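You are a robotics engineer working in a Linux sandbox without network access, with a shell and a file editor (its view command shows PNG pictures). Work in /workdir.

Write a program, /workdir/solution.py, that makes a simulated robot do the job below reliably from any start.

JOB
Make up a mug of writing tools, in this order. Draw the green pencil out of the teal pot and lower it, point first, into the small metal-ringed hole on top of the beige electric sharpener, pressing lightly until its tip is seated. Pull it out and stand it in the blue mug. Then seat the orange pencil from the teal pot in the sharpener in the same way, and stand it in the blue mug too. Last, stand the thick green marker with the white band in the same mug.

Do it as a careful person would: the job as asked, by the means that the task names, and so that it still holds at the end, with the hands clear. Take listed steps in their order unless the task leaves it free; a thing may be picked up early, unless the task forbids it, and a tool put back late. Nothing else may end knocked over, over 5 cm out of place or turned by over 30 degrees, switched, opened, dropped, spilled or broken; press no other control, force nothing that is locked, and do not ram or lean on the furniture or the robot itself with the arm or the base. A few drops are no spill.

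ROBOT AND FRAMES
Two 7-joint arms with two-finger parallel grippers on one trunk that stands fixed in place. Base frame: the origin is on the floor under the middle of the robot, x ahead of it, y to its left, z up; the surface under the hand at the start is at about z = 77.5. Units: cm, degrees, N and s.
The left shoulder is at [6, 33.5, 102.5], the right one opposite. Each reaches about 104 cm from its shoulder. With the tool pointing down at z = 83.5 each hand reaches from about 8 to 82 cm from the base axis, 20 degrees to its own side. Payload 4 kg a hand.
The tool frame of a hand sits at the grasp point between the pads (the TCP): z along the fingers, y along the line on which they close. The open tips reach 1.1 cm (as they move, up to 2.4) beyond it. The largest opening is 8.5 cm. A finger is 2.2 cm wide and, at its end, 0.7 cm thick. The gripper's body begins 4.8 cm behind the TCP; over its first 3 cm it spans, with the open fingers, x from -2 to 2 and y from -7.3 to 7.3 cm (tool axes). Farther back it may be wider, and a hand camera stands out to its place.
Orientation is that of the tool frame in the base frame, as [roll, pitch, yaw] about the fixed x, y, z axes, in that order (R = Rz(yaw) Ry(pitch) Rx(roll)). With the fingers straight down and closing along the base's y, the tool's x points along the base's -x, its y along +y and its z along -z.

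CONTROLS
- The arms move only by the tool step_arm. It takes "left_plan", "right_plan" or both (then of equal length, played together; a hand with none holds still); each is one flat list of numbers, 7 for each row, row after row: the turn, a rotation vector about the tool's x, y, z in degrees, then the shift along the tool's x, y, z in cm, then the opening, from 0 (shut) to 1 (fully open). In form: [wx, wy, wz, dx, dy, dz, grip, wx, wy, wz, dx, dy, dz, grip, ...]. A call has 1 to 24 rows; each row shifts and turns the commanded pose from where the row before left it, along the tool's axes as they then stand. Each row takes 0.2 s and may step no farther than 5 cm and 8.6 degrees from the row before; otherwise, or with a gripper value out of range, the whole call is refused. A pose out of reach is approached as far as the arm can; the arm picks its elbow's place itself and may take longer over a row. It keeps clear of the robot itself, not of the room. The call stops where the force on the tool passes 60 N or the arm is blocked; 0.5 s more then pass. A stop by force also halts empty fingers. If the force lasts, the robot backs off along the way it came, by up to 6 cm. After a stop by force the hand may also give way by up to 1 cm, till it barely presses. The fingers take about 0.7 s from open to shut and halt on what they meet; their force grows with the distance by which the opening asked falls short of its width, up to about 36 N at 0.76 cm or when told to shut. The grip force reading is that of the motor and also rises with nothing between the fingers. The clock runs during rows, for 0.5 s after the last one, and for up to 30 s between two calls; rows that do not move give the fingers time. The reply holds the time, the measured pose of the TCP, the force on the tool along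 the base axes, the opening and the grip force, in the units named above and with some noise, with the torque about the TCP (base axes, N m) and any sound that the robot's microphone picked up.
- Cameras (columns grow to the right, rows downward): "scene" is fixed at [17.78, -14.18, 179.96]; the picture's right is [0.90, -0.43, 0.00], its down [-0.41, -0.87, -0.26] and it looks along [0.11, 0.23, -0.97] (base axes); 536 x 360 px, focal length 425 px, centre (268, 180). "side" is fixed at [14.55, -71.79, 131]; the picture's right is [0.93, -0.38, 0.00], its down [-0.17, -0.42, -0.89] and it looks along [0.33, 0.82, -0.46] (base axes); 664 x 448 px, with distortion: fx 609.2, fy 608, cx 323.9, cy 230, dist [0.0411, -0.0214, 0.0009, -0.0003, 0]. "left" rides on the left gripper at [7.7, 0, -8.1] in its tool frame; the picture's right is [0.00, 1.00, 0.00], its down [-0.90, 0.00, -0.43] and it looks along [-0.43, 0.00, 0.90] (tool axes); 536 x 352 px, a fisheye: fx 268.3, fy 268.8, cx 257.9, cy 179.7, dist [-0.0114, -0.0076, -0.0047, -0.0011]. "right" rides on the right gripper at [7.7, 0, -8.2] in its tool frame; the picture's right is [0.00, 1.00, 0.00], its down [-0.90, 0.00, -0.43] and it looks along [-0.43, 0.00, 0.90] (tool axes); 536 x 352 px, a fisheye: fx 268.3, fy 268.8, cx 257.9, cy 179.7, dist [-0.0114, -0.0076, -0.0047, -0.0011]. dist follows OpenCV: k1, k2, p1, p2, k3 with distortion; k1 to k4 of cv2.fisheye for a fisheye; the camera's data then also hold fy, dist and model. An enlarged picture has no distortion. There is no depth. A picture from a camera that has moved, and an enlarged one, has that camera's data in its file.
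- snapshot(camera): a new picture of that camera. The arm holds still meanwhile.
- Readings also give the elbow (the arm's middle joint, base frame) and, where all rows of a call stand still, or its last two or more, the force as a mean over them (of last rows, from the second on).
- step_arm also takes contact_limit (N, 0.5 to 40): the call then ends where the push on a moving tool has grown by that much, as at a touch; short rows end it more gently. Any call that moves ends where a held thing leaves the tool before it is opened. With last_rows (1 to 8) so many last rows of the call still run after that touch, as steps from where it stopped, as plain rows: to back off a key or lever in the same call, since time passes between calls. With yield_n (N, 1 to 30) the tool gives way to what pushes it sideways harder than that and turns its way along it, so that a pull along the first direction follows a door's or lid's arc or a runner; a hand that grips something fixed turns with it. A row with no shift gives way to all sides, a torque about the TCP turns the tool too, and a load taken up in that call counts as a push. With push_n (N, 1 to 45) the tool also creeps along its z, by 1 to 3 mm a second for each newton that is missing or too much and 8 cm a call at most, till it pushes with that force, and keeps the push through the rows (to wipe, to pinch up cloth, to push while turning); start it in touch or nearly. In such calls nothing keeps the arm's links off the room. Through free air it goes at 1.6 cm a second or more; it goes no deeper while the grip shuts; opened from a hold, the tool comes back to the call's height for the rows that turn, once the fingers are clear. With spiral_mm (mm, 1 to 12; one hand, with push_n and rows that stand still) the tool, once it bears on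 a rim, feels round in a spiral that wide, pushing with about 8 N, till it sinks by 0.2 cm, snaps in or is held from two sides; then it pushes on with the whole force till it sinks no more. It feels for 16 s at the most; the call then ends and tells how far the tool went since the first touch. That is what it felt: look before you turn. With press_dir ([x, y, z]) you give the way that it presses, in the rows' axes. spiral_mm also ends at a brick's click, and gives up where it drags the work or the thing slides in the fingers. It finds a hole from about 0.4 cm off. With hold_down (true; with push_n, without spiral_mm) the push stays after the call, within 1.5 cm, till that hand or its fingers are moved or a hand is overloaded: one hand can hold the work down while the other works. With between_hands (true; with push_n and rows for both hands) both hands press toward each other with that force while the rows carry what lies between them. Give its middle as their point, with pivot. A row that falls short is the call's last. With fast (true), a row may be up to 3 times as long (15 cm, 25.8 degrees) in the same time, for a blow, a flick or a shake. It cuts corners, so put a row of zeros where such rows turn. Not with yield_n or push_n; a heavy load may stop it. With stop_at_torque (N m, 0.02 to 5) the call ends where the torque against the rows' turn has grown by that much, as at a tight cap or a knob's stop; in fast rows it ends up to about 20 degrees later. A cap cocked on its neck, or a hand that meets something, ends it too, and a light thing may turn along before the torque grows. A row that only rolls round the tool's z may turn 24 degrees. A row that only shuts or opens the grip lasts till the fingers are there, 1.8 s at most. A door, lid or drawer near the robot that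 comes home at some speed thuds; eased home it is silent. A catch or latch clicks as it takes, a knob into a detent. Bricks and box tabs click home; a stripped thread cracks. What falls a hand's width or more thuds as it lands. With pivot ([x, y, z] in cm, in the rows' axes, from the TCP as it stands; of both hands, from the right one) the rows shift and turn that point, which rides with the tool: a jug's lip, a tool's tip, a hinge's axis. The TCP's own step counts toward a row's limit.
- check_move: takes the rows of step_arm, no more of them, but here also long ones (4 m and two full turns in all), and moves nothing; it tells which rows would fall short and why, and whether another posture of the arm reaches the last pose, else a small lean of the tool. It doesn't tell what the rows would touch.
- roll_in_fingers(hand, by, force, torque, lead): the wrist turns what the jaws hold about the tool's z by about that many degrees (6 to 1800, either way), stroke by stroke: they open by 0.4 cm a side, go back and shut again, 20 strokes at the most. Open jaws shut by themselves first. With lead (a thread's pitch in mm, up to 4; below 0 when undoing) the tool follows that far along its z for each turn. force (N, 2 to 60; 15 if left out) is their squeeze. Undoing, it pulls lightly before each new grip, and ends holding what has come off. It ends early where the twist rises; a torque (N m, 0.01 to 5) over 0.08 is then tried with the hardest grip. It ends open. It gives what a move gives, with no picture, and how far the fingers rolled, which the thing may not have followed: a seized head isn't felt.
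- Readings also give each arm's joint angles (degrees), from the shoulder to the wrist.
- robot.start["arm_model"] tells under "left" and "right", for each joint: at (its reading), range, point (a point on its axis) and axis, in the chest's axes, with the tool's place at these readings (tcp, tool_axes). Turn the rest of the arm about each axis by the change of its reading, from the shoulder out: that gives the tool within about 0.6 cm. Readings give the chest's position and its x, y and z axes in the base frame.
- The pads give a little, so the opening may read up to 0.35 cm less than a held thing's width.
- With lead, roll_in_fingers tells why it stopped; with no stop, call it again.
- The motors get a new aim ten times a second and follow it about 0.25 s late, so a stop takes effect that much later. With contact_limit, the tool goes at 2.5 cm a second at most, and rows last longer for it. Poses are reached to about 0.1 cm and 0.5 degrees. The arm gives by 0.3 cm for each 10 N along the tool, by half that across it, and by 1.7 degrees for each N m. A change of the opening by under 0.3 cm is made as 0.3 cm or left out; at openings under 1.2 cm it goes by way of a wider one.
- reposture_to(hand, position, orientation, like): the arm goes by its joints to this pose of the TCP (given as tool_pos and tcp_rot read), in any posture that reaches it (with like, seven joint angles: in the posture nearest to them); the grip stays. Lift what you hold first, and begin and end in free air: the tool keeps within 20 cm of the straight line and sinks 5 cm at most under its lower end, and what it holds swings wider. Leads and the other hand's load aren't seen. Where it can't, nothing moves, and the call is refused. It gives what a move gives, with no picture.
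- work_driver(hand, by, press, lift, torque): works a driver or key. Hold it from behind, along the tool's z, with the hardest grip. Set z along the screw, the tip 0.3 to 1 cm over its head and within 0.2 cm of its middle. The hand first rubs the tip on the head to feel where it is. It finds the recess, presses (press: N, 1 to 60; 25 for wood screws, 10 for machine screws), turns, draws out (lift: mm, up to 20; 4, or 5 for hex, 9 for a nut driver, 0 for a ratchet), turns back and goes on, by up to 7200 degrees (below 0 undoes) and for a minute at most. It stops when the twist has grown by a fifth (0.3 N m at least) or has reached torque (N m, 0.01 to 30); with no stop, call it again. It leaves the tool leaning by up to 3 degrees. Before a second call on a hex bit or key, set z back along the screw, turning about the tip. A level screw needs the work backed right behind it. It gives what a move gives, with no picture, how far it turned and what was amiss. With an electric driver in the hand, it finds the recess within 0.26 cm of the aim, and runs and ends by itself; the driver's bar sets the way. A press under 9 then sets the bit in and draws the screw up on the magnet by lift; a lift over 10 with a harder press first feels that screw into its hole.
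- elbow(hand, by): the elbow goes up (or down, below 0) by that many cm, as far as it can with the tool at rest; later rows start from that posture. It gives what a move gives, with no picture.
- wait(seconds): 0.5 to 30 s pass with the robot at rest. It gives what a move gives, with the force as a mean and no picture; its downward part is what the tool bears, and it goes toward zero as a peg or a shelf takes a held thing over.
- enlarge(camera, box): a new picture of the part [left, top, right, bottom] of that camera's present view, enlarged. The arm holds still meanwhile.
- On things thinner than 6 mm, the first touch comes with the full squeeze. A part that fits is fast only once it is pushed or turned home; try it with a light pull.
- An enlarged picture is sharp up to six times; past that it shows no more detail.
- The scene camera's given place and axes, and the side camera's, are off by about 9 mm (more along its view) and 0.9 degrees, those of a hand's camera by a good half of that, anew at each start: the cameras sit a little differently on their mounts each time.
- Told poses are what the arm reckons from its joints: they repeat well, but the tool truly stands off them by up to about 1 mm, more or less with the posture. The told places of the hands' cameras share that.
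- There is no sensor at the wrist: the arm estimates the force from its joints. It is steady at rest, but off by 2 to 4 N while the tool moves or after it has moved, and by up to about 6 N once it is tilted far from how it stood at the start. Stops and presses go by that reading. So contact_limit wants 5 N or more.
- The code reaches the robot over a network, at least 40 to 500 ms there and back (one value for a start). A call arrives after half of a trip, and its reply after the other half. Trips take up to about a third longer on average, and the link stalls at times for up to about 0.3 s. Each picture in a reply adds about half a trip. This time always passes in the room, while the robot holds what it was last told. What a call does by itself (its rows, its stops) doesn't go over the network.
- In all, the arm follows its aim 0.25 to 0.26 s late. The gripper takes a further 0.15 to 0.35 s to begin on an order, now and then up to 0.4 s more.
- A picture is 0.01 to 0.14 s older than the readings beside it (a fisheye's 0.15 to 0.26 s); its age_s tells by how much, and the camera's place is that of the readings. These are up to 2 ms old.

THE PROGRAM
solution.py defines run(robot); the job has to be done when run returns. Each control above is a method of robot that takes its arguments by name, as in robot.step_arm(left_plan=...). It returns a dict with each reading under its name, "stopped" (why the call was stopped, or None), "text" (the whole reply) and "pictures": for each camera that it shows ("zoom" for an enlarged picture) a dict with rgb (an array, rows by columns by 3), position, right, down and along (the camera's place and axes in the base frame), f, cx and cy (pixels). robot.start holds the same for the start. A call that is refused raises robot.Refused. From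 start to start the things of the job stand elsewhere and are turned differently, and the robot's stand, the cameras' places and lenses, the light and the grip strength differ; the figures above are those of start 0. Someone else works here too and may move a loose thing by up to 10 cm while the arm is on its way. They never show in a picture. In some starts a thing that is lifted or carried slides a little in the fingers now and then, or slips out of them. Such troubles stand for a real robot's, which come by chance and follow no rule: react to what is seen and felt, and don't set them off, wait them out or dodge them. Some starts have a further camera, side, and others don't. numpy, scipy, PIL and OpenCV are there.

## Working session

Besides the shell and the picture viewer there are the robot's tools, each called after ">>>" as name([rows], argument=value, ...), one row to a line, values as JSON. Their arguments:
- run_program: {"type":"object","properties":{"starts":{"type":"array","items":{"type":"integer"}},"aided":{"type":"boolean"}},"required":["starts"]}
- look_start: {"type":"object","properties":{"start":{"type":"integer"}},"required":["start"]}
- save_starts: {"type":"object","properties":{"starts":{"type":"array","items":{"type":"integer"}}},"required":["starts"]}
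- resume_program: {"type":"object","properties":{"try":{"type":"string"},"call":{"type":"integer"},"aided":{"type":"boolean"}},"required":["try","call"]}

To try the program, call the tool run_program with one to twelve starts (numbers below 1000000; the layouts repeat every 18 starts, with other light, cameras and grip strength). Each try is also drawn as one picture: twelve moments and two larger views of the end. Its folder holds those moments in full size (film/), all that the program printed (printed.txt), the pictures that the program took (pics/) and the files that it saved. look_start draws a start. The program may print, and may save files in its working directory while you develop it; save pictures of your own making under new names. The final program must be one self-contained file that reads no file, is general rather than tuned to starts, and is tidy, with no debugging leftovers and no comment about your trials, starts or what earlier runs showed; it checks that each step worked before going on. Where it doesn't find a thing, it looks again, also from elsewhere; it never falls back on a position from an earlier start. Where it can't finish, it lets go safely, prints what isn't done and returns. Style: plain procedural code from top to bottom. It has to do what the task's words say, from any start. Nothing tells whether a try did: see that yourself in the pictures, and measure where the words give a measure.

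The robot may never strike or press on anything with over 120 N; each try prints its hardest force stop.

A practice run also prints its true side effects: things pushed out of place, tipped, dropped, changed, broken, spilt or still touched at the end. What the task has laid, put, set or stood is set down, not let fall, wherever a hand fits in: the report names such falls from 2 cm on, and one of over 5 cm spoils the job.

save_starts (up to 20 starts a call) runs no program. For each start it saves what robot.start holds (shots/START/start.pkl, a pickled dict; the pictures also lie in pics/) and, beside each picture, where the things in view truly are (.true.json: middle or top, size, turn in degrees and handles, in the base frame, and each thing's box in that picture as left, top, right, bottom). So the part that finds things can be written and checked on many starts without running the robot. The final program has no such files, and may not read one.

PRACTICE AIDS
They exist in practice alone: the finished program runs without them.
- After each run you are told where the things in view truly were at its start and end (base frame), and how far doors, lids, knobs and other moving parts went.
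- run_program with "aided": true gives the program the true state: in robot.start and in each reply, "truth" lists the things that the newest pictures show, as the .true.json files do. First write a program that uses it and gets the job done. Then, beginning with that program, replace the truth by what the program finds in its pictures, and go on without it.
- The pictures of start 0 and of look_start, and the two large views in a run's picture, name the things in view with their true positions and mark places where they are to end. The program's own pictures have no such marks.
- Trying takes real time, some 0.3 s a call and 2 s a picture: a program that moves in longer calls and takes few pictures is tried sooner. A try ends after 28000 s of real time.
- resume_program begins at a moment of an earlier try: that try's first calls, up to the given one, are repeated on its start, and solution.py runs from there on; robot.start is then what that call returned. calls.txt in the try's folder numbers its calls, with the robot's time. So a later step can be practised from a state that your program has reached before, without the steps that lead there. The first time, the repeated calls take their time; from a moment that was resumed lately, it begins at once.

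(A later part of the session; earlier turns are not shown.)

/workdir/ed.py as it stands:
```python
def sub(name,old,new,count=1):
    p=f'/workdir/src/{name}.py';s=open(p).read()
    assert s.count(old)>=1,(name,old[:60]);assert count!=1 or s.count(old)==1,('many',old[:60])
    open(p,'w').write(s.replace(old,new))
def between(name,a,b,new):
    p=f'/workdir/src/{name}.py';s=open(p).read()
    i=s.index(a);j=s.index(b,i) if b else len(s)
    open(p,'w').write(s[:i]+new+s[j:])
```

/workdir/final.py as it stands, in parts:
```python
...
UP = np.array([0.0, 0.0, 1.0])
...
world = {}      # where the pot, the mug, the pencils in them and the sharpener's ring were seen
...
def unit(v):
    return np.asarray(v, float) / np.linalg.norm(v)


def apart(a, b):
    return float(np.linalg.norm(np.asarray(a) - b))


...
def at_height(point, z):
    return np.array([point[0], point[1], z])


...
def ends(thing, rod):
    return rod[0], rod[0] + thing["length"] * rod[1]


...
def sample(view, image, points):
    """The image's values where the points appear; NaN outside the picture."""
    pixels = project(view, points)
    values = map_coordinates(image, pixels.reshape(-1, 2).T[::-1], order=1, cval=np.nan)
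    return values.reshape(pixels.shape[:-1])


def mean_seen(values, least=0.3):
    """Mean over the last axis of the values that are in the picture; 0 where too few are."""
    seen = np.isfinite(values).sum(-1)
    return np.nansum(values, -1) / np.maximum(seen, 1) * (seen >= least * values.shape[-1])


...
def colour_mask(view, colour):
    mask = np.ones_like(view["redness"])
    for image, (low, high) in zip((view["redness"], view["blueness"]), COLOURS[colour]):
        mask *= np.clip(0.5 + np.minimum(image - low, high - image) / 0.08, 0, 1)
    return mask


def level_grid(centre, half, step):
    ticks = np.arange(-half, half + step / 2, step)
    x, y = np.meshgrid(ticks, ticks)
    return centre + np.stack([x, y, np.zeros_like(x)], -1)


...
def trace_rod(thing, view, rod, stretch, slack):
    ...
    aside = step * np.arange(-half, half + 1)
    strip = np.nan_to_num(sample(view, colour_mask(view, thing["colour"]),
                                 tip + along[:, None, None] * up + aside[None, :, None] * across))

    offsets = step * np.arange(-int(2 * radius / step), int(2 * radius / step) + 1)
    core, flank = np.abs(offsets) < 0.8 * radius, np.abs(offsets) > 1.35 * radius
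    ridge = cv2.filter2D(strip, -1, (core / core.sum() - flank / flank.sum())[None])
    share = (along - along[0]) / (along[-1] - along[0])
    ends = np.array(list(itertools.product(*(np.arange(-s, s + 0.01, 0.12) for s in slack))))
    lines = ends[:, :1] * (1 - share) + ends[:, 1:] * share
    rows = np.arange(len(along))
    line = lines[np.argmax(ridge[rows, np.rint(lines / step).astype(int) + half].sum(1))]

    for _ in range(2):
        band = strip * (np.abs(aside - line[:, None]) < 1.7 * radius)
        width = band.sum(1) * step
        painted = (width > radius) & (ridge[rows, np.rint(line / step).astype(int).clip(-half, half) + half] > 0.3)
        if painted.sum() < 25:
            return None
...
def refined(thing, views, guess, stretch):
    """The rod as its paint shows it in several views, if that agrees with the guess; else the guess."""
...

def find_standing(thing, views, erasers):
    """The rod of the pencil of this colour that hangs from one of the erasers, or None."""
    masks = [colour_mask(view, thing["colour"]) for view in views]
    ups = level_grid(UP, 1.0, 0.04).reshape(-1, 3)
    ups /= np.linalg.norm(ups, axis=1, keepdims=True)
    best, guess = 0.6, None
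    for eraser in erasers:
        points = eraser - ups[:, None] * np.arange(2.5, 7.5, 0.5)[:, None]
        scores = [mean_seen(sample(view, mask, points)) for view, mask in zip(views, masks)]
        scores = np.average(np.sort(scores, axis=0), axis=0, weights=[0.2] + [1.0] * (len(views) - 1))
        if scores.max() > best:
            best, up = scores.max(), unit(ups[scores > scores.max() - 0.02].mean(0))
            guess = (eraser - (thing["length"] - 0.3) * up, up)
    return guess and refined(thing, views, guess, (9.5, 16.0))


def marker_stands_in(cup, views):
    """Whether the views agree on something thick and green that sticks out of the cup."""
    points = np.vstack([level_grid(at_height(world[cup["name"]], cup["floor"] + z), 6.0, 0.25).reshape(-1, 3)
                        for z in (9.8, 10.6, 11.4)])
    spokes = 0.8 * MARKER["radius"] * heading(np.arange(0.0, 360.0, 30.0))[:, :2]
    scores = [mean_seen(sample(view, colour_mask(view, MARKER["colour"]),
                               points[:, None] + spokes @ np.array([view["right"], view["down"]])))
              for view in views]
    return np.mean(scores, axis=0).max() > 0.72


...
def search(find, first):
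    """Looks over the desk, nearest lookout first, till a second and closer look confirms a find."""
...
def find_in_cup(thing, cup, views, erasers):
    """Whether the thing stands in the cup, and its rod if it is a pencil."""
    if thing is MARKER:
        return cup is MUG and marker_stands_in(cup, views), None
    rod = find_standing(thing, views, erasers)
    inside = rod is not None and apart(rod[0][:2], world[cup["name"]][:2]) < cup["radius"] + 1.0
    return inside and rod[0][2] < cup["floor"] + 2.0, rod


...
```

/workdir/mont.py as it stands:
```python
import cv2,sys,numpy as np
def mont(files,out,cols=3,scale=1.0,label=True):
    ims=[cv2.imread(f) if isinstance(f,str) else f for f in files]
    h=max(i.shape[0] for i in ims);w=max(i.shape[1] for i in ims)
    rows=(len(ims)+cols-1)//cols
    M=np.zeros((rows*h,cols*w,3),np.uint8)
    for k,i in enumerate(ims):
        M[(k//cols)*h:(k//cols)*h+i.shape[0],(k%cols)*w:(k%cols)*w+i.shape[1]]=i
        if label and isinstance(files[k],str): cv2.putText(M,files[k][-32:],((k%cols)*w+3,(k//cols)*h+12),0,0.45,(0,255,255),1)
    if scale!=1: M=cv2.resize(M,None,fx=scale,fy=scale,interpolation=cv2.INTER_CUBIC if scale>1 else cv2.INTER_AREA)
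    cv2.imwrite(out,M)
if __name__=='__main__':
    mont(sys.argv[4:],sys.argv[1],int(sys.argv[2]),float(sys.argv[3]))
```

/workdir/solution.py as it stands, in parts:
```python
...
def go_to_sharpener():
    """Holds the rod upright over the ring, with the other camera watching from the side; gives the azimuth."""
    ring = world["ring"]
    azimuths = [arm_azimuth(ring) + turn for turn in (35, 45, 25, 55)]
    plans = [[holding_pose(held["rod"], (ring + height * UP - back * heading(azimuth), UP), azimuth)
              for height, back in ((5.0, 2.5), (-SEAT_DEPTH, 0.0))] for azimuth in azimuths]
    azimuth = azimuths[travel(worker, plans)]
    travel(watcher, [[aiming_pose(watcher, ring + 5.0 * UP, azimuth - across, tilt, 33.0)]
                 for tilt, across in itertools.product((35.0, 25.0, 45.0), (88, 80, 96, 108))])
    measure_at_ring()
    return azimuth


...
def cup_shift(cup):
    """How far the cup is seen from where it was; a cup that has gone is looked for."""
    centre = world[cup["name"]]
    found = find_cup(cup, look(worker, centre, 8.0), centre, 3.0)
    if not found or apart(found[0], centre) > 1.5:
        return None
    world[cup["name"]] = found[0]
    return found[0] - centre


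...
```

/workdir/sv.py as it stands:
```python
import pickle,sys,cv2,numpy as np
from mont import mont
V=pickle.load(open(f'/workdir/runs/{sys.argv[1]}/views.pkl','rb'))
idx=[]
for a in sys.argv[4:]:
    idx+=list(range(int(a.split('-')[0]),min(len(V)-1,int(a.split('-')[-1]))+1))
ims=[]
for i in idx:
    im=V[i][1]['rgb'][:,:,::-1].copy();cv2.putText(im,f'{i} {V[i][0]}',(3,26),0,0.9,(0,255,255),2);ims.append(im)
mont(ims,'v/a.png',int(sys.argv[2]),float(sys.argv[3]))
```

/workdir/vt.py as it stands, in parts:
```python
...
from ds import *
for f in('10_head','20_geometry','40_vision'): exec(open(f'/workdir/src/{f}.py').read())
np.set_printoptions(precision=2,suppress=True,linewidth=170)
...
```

View /workdir/v/a.png

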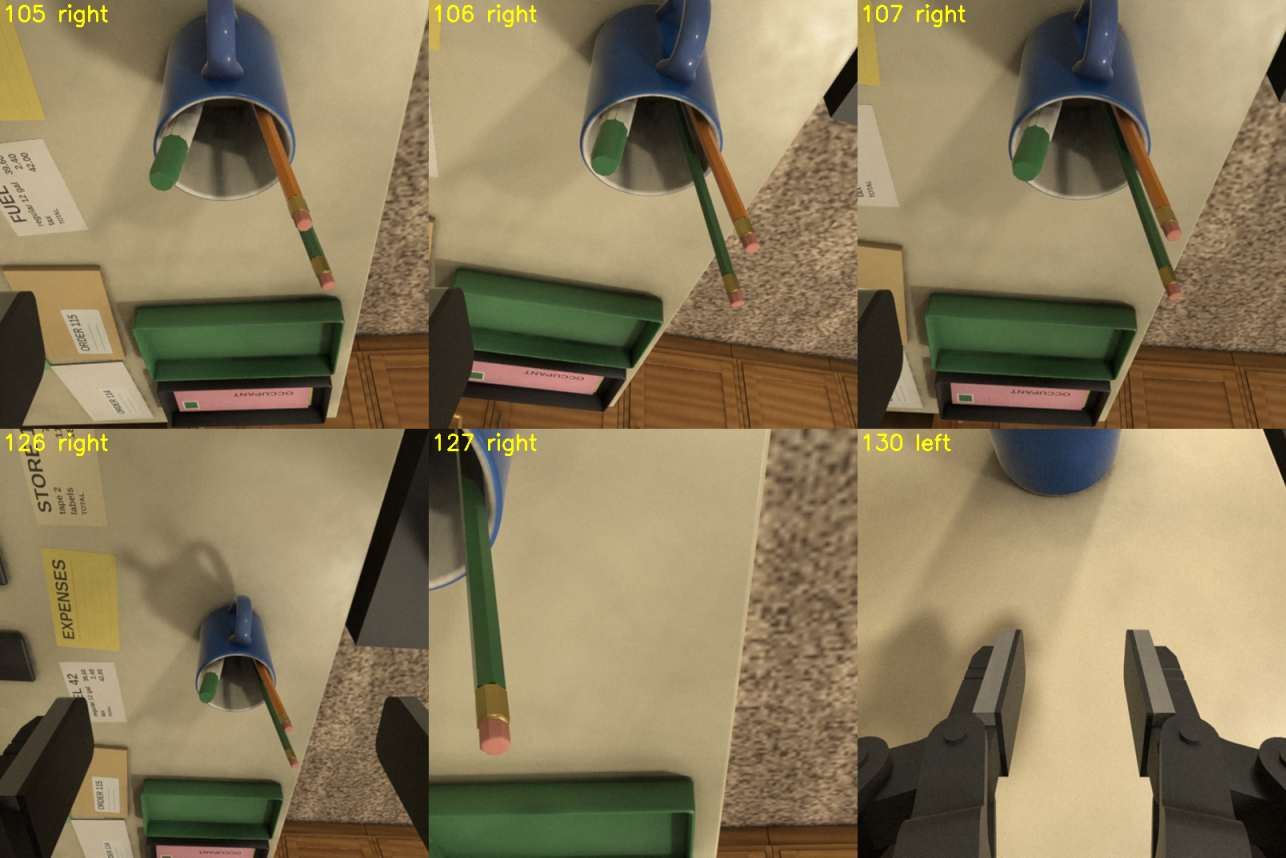

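```bash
cd /workdir && cp -r src src_v4 && cp final.py final_old.py && cat ed.py build.sh && cat > e1.py <<'EOF'
from ed import *
between("40_vision", "def find_standing(", "def marker_stands_in(", '''def find_standing(thing, cup, views, erasers):
    """The rod of the pencil of this colour that stands in the cup under one of the erasers, or None."""
    masks = [colour_mask(view, thing["colour"]) for view in views]
    ups = level_grid(UP, 1.0, 0.04).reshape(-1, 3)
    ups /= np.linalg.norm(ups, axis=1, keepdims=True)
    best, guess, shaft = 0.6, None, thing["length"] - 0.3
    for eraser in erasers:
        feet = eraser - shaft * ups - at_height(world[cup["name"]], cup["floor"])
        inside = (np.linalg.norm(feet[:, :2], axis=1) < cup["radius"] + 1.0) & (feet[:, 2] < 2.0)
        points = eraser - ups[:, None] * np.arange(2.5, 7.5, 0.5)[:, None]
        scores = [mean_seen(sample(view, mask, points)) for view, mask in zip(views, masks)]
        scores = inside * np.average(np.sort(scores, axis=0), axis=0, weights=[0.2] + [1.0] * (len(views) - 1))
        if scores.max() > best:
            best, up = scores.max(), unit(ups[scores > scores.max() - 0.02].mean(0))
            guess = (eraser - shaft * up, up)
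    return guess and refined(thing, views, guess, (9.5, 16.0))


''')
sub("50_looking", '''    rod = find_standing(thing, views, erasers)
    inside = rod is not None and apart(rod[0][:2], world[cup["name"]][:2]) < cup["radius"] + 1.0
    return inside and rod[0][2] < cup["floor"] + 2.0, rod
''', '''    rod = find_standing(thing, cup, views, erasers)
    return rod is not None, rod
''')
sub("40_vision", '''    ends = np.array(list(itertools.product(*(np.arange(-s, s + 0.01, 0.12) for s in slack))))
    lines = ends[:, :1] * (1 - share) + ends[:, 1:] * share
''', '''    pairs = np.array(list(itertools.product(*(np.arange(-s, s + 0.01, 0.12) for s in slack))))
    lines = pairs[:, :1] * (1 - share) + pairs[:, 1:] * share
''')
EOF
python3 e1.py && ./build.sh && python3 lint.py
```

```text
def sub(name,old,new,count=1):
    p=f'/workdir/src/{name}.py';s=open(p).read()
    assert s.count(old)>=1,(name,old[:60]);assert count!=1 or s.count(old)==1,('many',old[:60])
    open(p,'w').write(s.replace(old,new))
def between(name,a,b,new):
    p=f'/workdir/src/{name}.py';s=open(p).read()
    i=s.index(a);j=s.index(b,i) if b else len(s)
    open(p,'w').write(s[:i]+new+s[j:])
#!/bin/sh
cd /workdir
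cat src/[1-8]*.py > final.py
case "$1" in
 final) cp final.py solution.py;;
 inject) cat final.py src/90_dev.py src/95_inject.py > solution.py;;
 shift) cat final.py src/90_dev.py src/96_shift.py > solution.py;;
 *) cat final.py src/90_dev.py > solution.py;;
esac
python3 -m pyflakes final.py 2>/dev/null; python3 -c "import ast;ast.parse(open('solution.py').read())"; wc -l final.py
1395 final.py
unused top []
swap_hands undefined set() unused set() shadows {'watcher', 'worker'}
```

```bash
cd /workdir && cat > t40.py <<'EOF'
import pickle,re,glob,sys,numpy as np
from multiprocessing import Pool
def load(f):
    g={};exec(open(f).read(),g);return g
N,O=load('final.py'),load('final_old.py')
def one(run):
    out=[]
    V=pickle.load(open(run+'/views.pkl','rb'))
    lines=open(run+'/dev.txt').read().split('\n');cur=None;looks=[]
    for l in lines:
        s=l.strip()
        if s.startswith('inspect '): cur=s.split()[1];looks=[]
        elif s.startswith('look ') and cur: looks.append(int(s.split()[1]))
        elif s.startswith('pencils ') and cur:
            c=np.array(re.search(r'\[(.*?)\]',s).group(1).split(),float)
            views=[N['with_colours'](V[i][1],V[i][2]) for i in looks[-3:]]
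            er=[p for p,_ in N['find_erasers'](views,c+7.5*N['UP'],0.25)]
            for t in ('GREEN_PENCIL','ORANGE_PENCIL'):
                r=[]
                for g in (O,N):
                    g['world'][cur]=c
                    r.append(g['find_in_cup'](g[t],g[cur.upper()],views,er))
                if bool(r[0][0])!=bool(r[1][0]): out.append(f"{run} {looks[-3:]} {cur} {t} old {r[0]} new {r[1]}")
                elif r[0][0] and np.linalg.norm(r[0][1][0]-r[1][1][0])>0.1: out.append(f"{run} {looks[-3:]} {cur} {t} moved {np.linalg.norm(r[0][1][0]-r[1][1][0]):.2f}")
                else: out.append(None)
            cur=None
    return out
np.set_printoptions(precision=2,suppress=True)
runs=[r for r in sorted(glob.glob('runs/0*')) if r[5:8]>='008']
with Pool(4) as p: res=sum(p.map(one,runs),[])
print(len(res));[print(r) for r in res if r]
EOF
nproc; time python3 t40.py 2>&1 | tail -40
```

```text
2
874
runs/010_start4 [112, 113, 114] mug ORANGE_PENCIL old (False, (array([44.62,  9.98, 77.6 ]), array([-0.36, -0.71,  0.6 ]))) new (True, (array([41.29,  8.42, 74.77]), array([-0.16, -0.62,  0.77])))
runs/011_start2 [115, 116, 117] mug ORANGE_PENCIL moved 0.65
runs/011_start2 [128, 129, 130] mug ORANGE_PENCIL moved 1.21
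runs/011_start2 [131, 132, 133] mug ORANGE_PENCIL moved 1.10
runs/012_start13 [119, 120, 121] mug GREEN_PENCIL moved 0.31
runs/016_start13 [89, 90, 91] mug GREEN_PENCIL old (False, (array([29.61, 47.23, 78.2 ]), array([-0.06, -0.19,  0.98]))) new (True, (array([32.09, 42.9 , 78.23]), array([-0.2 ,  0.05,  0.98])))
runs/016_start13 [102, 103, 104] mug GREEN_PENCIL old (False, (array([29.63, 47.14, 78.27]), array([-0.06, -0.19,  0.98]))) new (True, (array([32.06, 42.97, 78.29]), array([-0.2 ,  0.05,  0.98])))
runs/016_start13 [105, 106, 107] mug GREEN_PENCIL old (False, (array([29.96, 46.56, 78.26]), array([-0.08, -0.17,  0.98]))) new (True, (array([32.17, 42.66, 78.39]), array([-0.2 ,  0.05,  0.98])))
runs/016_start13 [108, 109, 110] mug GREEN_PENCIL old (False, (array([30.06, 46.46, 78.12]), array([-0.08, -0.15,  0.98]))) new (True, (array([31.98, 43.08, 78.24]), array([-0.2 ,  0.05,  0.98])))
runs/016_start13 [131, 132, 133] mug GREEN_PENCIL old (False, (array([29.48, 47.4 , 78.27]), array([-0.05, -0.21,  0.98]))) new (True, (array([31.99, 43.06, 78.25]), array([-0.2 ,  0.04,  0.98])))
real	0m27.117s
user	0m43.789s
sys	0m6.056s
```

```bash
cd /workdir && python3 - <<'EOF'
from ed import *
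sub("40_vision", '''(feet[:, 2] < 2.0)''', '''(np.abs(feet[:, 2]) < 1.5)''')
EOF
./build.sh && python3 t40.py 2>&1 | tail -40; python3 sv.py 010_start4 3 0.7 112-114; cp v/a.png v/b.png; python3 sv.py 011_start2 3 0.7 128-130; python3 -c "
import cv2,numpy as np
a,b=cv2.imread('v/a.png'),cv2.imread('v/b.png');w=min(a.shape[1],b.shape[1]);cv2.imwrite('v/a.png',np.vstack([b[:,:w],a[:,:w]]))"
```

```text
1395 final.py
874
runs/011_start2 [115, 116, 117] mug ORANGE_PENCIL moved 0.78
runs/011_start2 [128, 129, 130] mug ORANGE_PENCIL moved 1.30
runs/011_start2 [131, 132, 133] mug ORANGE_PENCIL moved 1.20
runs/012_start13 [119, 120, 121] mug GREEN_PENCIL moved 0.31
runs/016_start13 [89, 90, 91] mug GREEN_PENCIL old (False, (array([29.61, 47.23, 78.2 ]), array([-0.06, -0.19,  0.98]))) new (True, (array([32.09, 42.91, 78.22]), array([-0.2 ,  0.05,  0.98])))
runs/016_start13 [102, 103, 104] mug GREEN_PENCIL old (False, (array([29.63, 47.14, 78.27]), array([-0.06, -0.19,  0.98]))) new (True, (array([32.05, 42.98, 78.28]), array([-0.2 ,  0.05,  0.98])))
runs/016_start13 [105, 106, 107] mug GREEN_PENCIL old (False, (array([29.96, 46.56, 78.26]), array([-0.08, -0.17,  0.98]))) new (True, (array([32.14, 42.73, 78.37]), array([-0.2 ,  0.05,  0.98])))
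runs/016_start13 [108, 109, 110] mug GREEN_PENCIL old (False, (array([30.06, 46.46, 78.12]), array([-0.08, -0.15,  0.98]))) new (True, (array([31.97, 43.1 , 78.21]), array([-0.2 ,  0.05,  0.98])))
runs/016_start13 [131, 132, 133] mug GREEN_PENCIL old (False, (array([29.48, 47.4 , 78.27]), array([-0.05, -0.21,  0.98]))) new (True, (array([32.01, 43.01, 78.24]), array([-0.2 ,  0.05,  0.98])))
```

View /workdir/v/a.png

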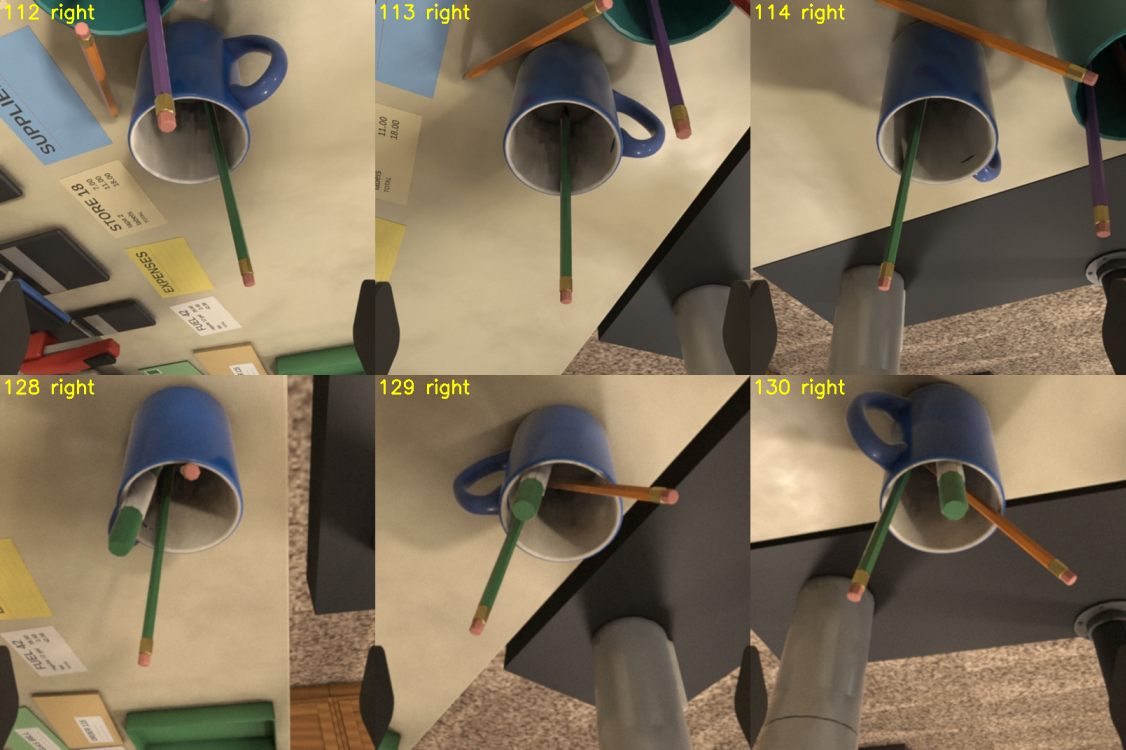

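```bash
cd /workdir && grep -n "marker_stands_in" -B9 runs/016_start3/dev.txt | grep "look \|marker_st" | cut -c1-100; python3 sv.py 016_start3 3 0.7 105-107 182-187
```

```text
611-       look 106 right
614-       look 107 right
618:     -> marker_stands_in False
721-       look 140 right
724-       look 141 right
728:     -> marker_stands_in True
736-   look 143 right
739-   look 144 right
745: -> marker_stands_in False
754-       look 146 right
757-       look 147 right
761:     -> marker_stands_in False
889-       look 186 right
892-       look 187 right
896:     -> marker_stands_in True
```

View /workdir/v/a.png

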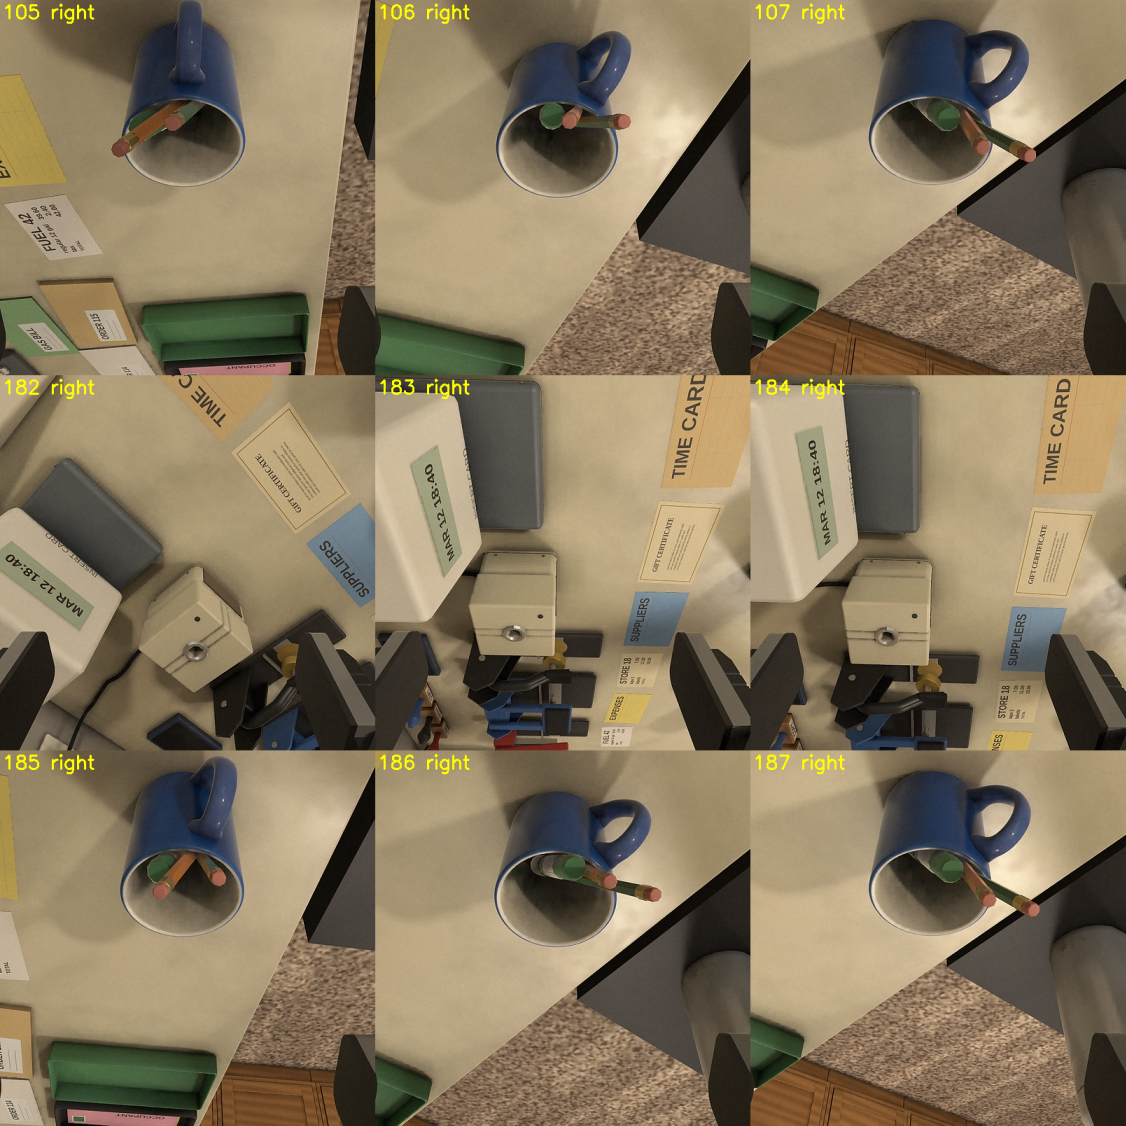

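```bash
cd /workdir && python3 - <<'EOF'
from ed import *
sub("60_steps", '''"""How far the cup is seen from where it was; a cup that has gone is looked for."""''', '''"""How far the cup is seen from where it was; None if it has gone from there."""''')
sub("60_steps", '''                 for tilt, across in itertools.product((35.0, 25.0, 45.0), (88, 80, 96, 108))])''', '''                     for tilt, across in itertools.product((35.0, 25.0, 45.0), (88, 80, 96, 108))])''')
EOF
./build.sh && python3 lint.py && cat rep.py && grep -c INJECTED solution.py
```

```text
1395 final.py
unused top []
swap_hands undefined set() unused set() shadows {'worker', 'watcher'}
import sys,glob,re,os
for d in sorted(glob.glob(f'/workdir/runs/{sys.argv[1]}*')):
    if not os.path.exists(d+'/dev.txt'):
        print('==',d.split('/')[-1],open(d+'/printed.txt').read().strip().replace('\n',' / ')[:900]);continue
    L=open(d+'/dev.txt').read().split('\n')
    print('==',d.split('/')[-1],'looks',sum(' look ' in l for l in L),'unreach',sum('unreachable' in l for l in L),'presses',sum('-> press_home' in l for l in L),'|',open(d+'/printed.txt').read().strip().split('\n')[-1][:70])
    for i,l in enumerate(L):
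        s=l.strip()
        if ('!!' in l and '!!' not in L[i-1] and 'test drop' not in l) or 'INJECTED' in l or 'Traceback' in l or 'press_home False' in l or '## repos' in l or s.startswith('-> search_desk') or s.startswith('-> lay_down') or s.startswith('fetch') or s.startswith('-> take_lying'): print('  ',i+1,s[:170])
0
```

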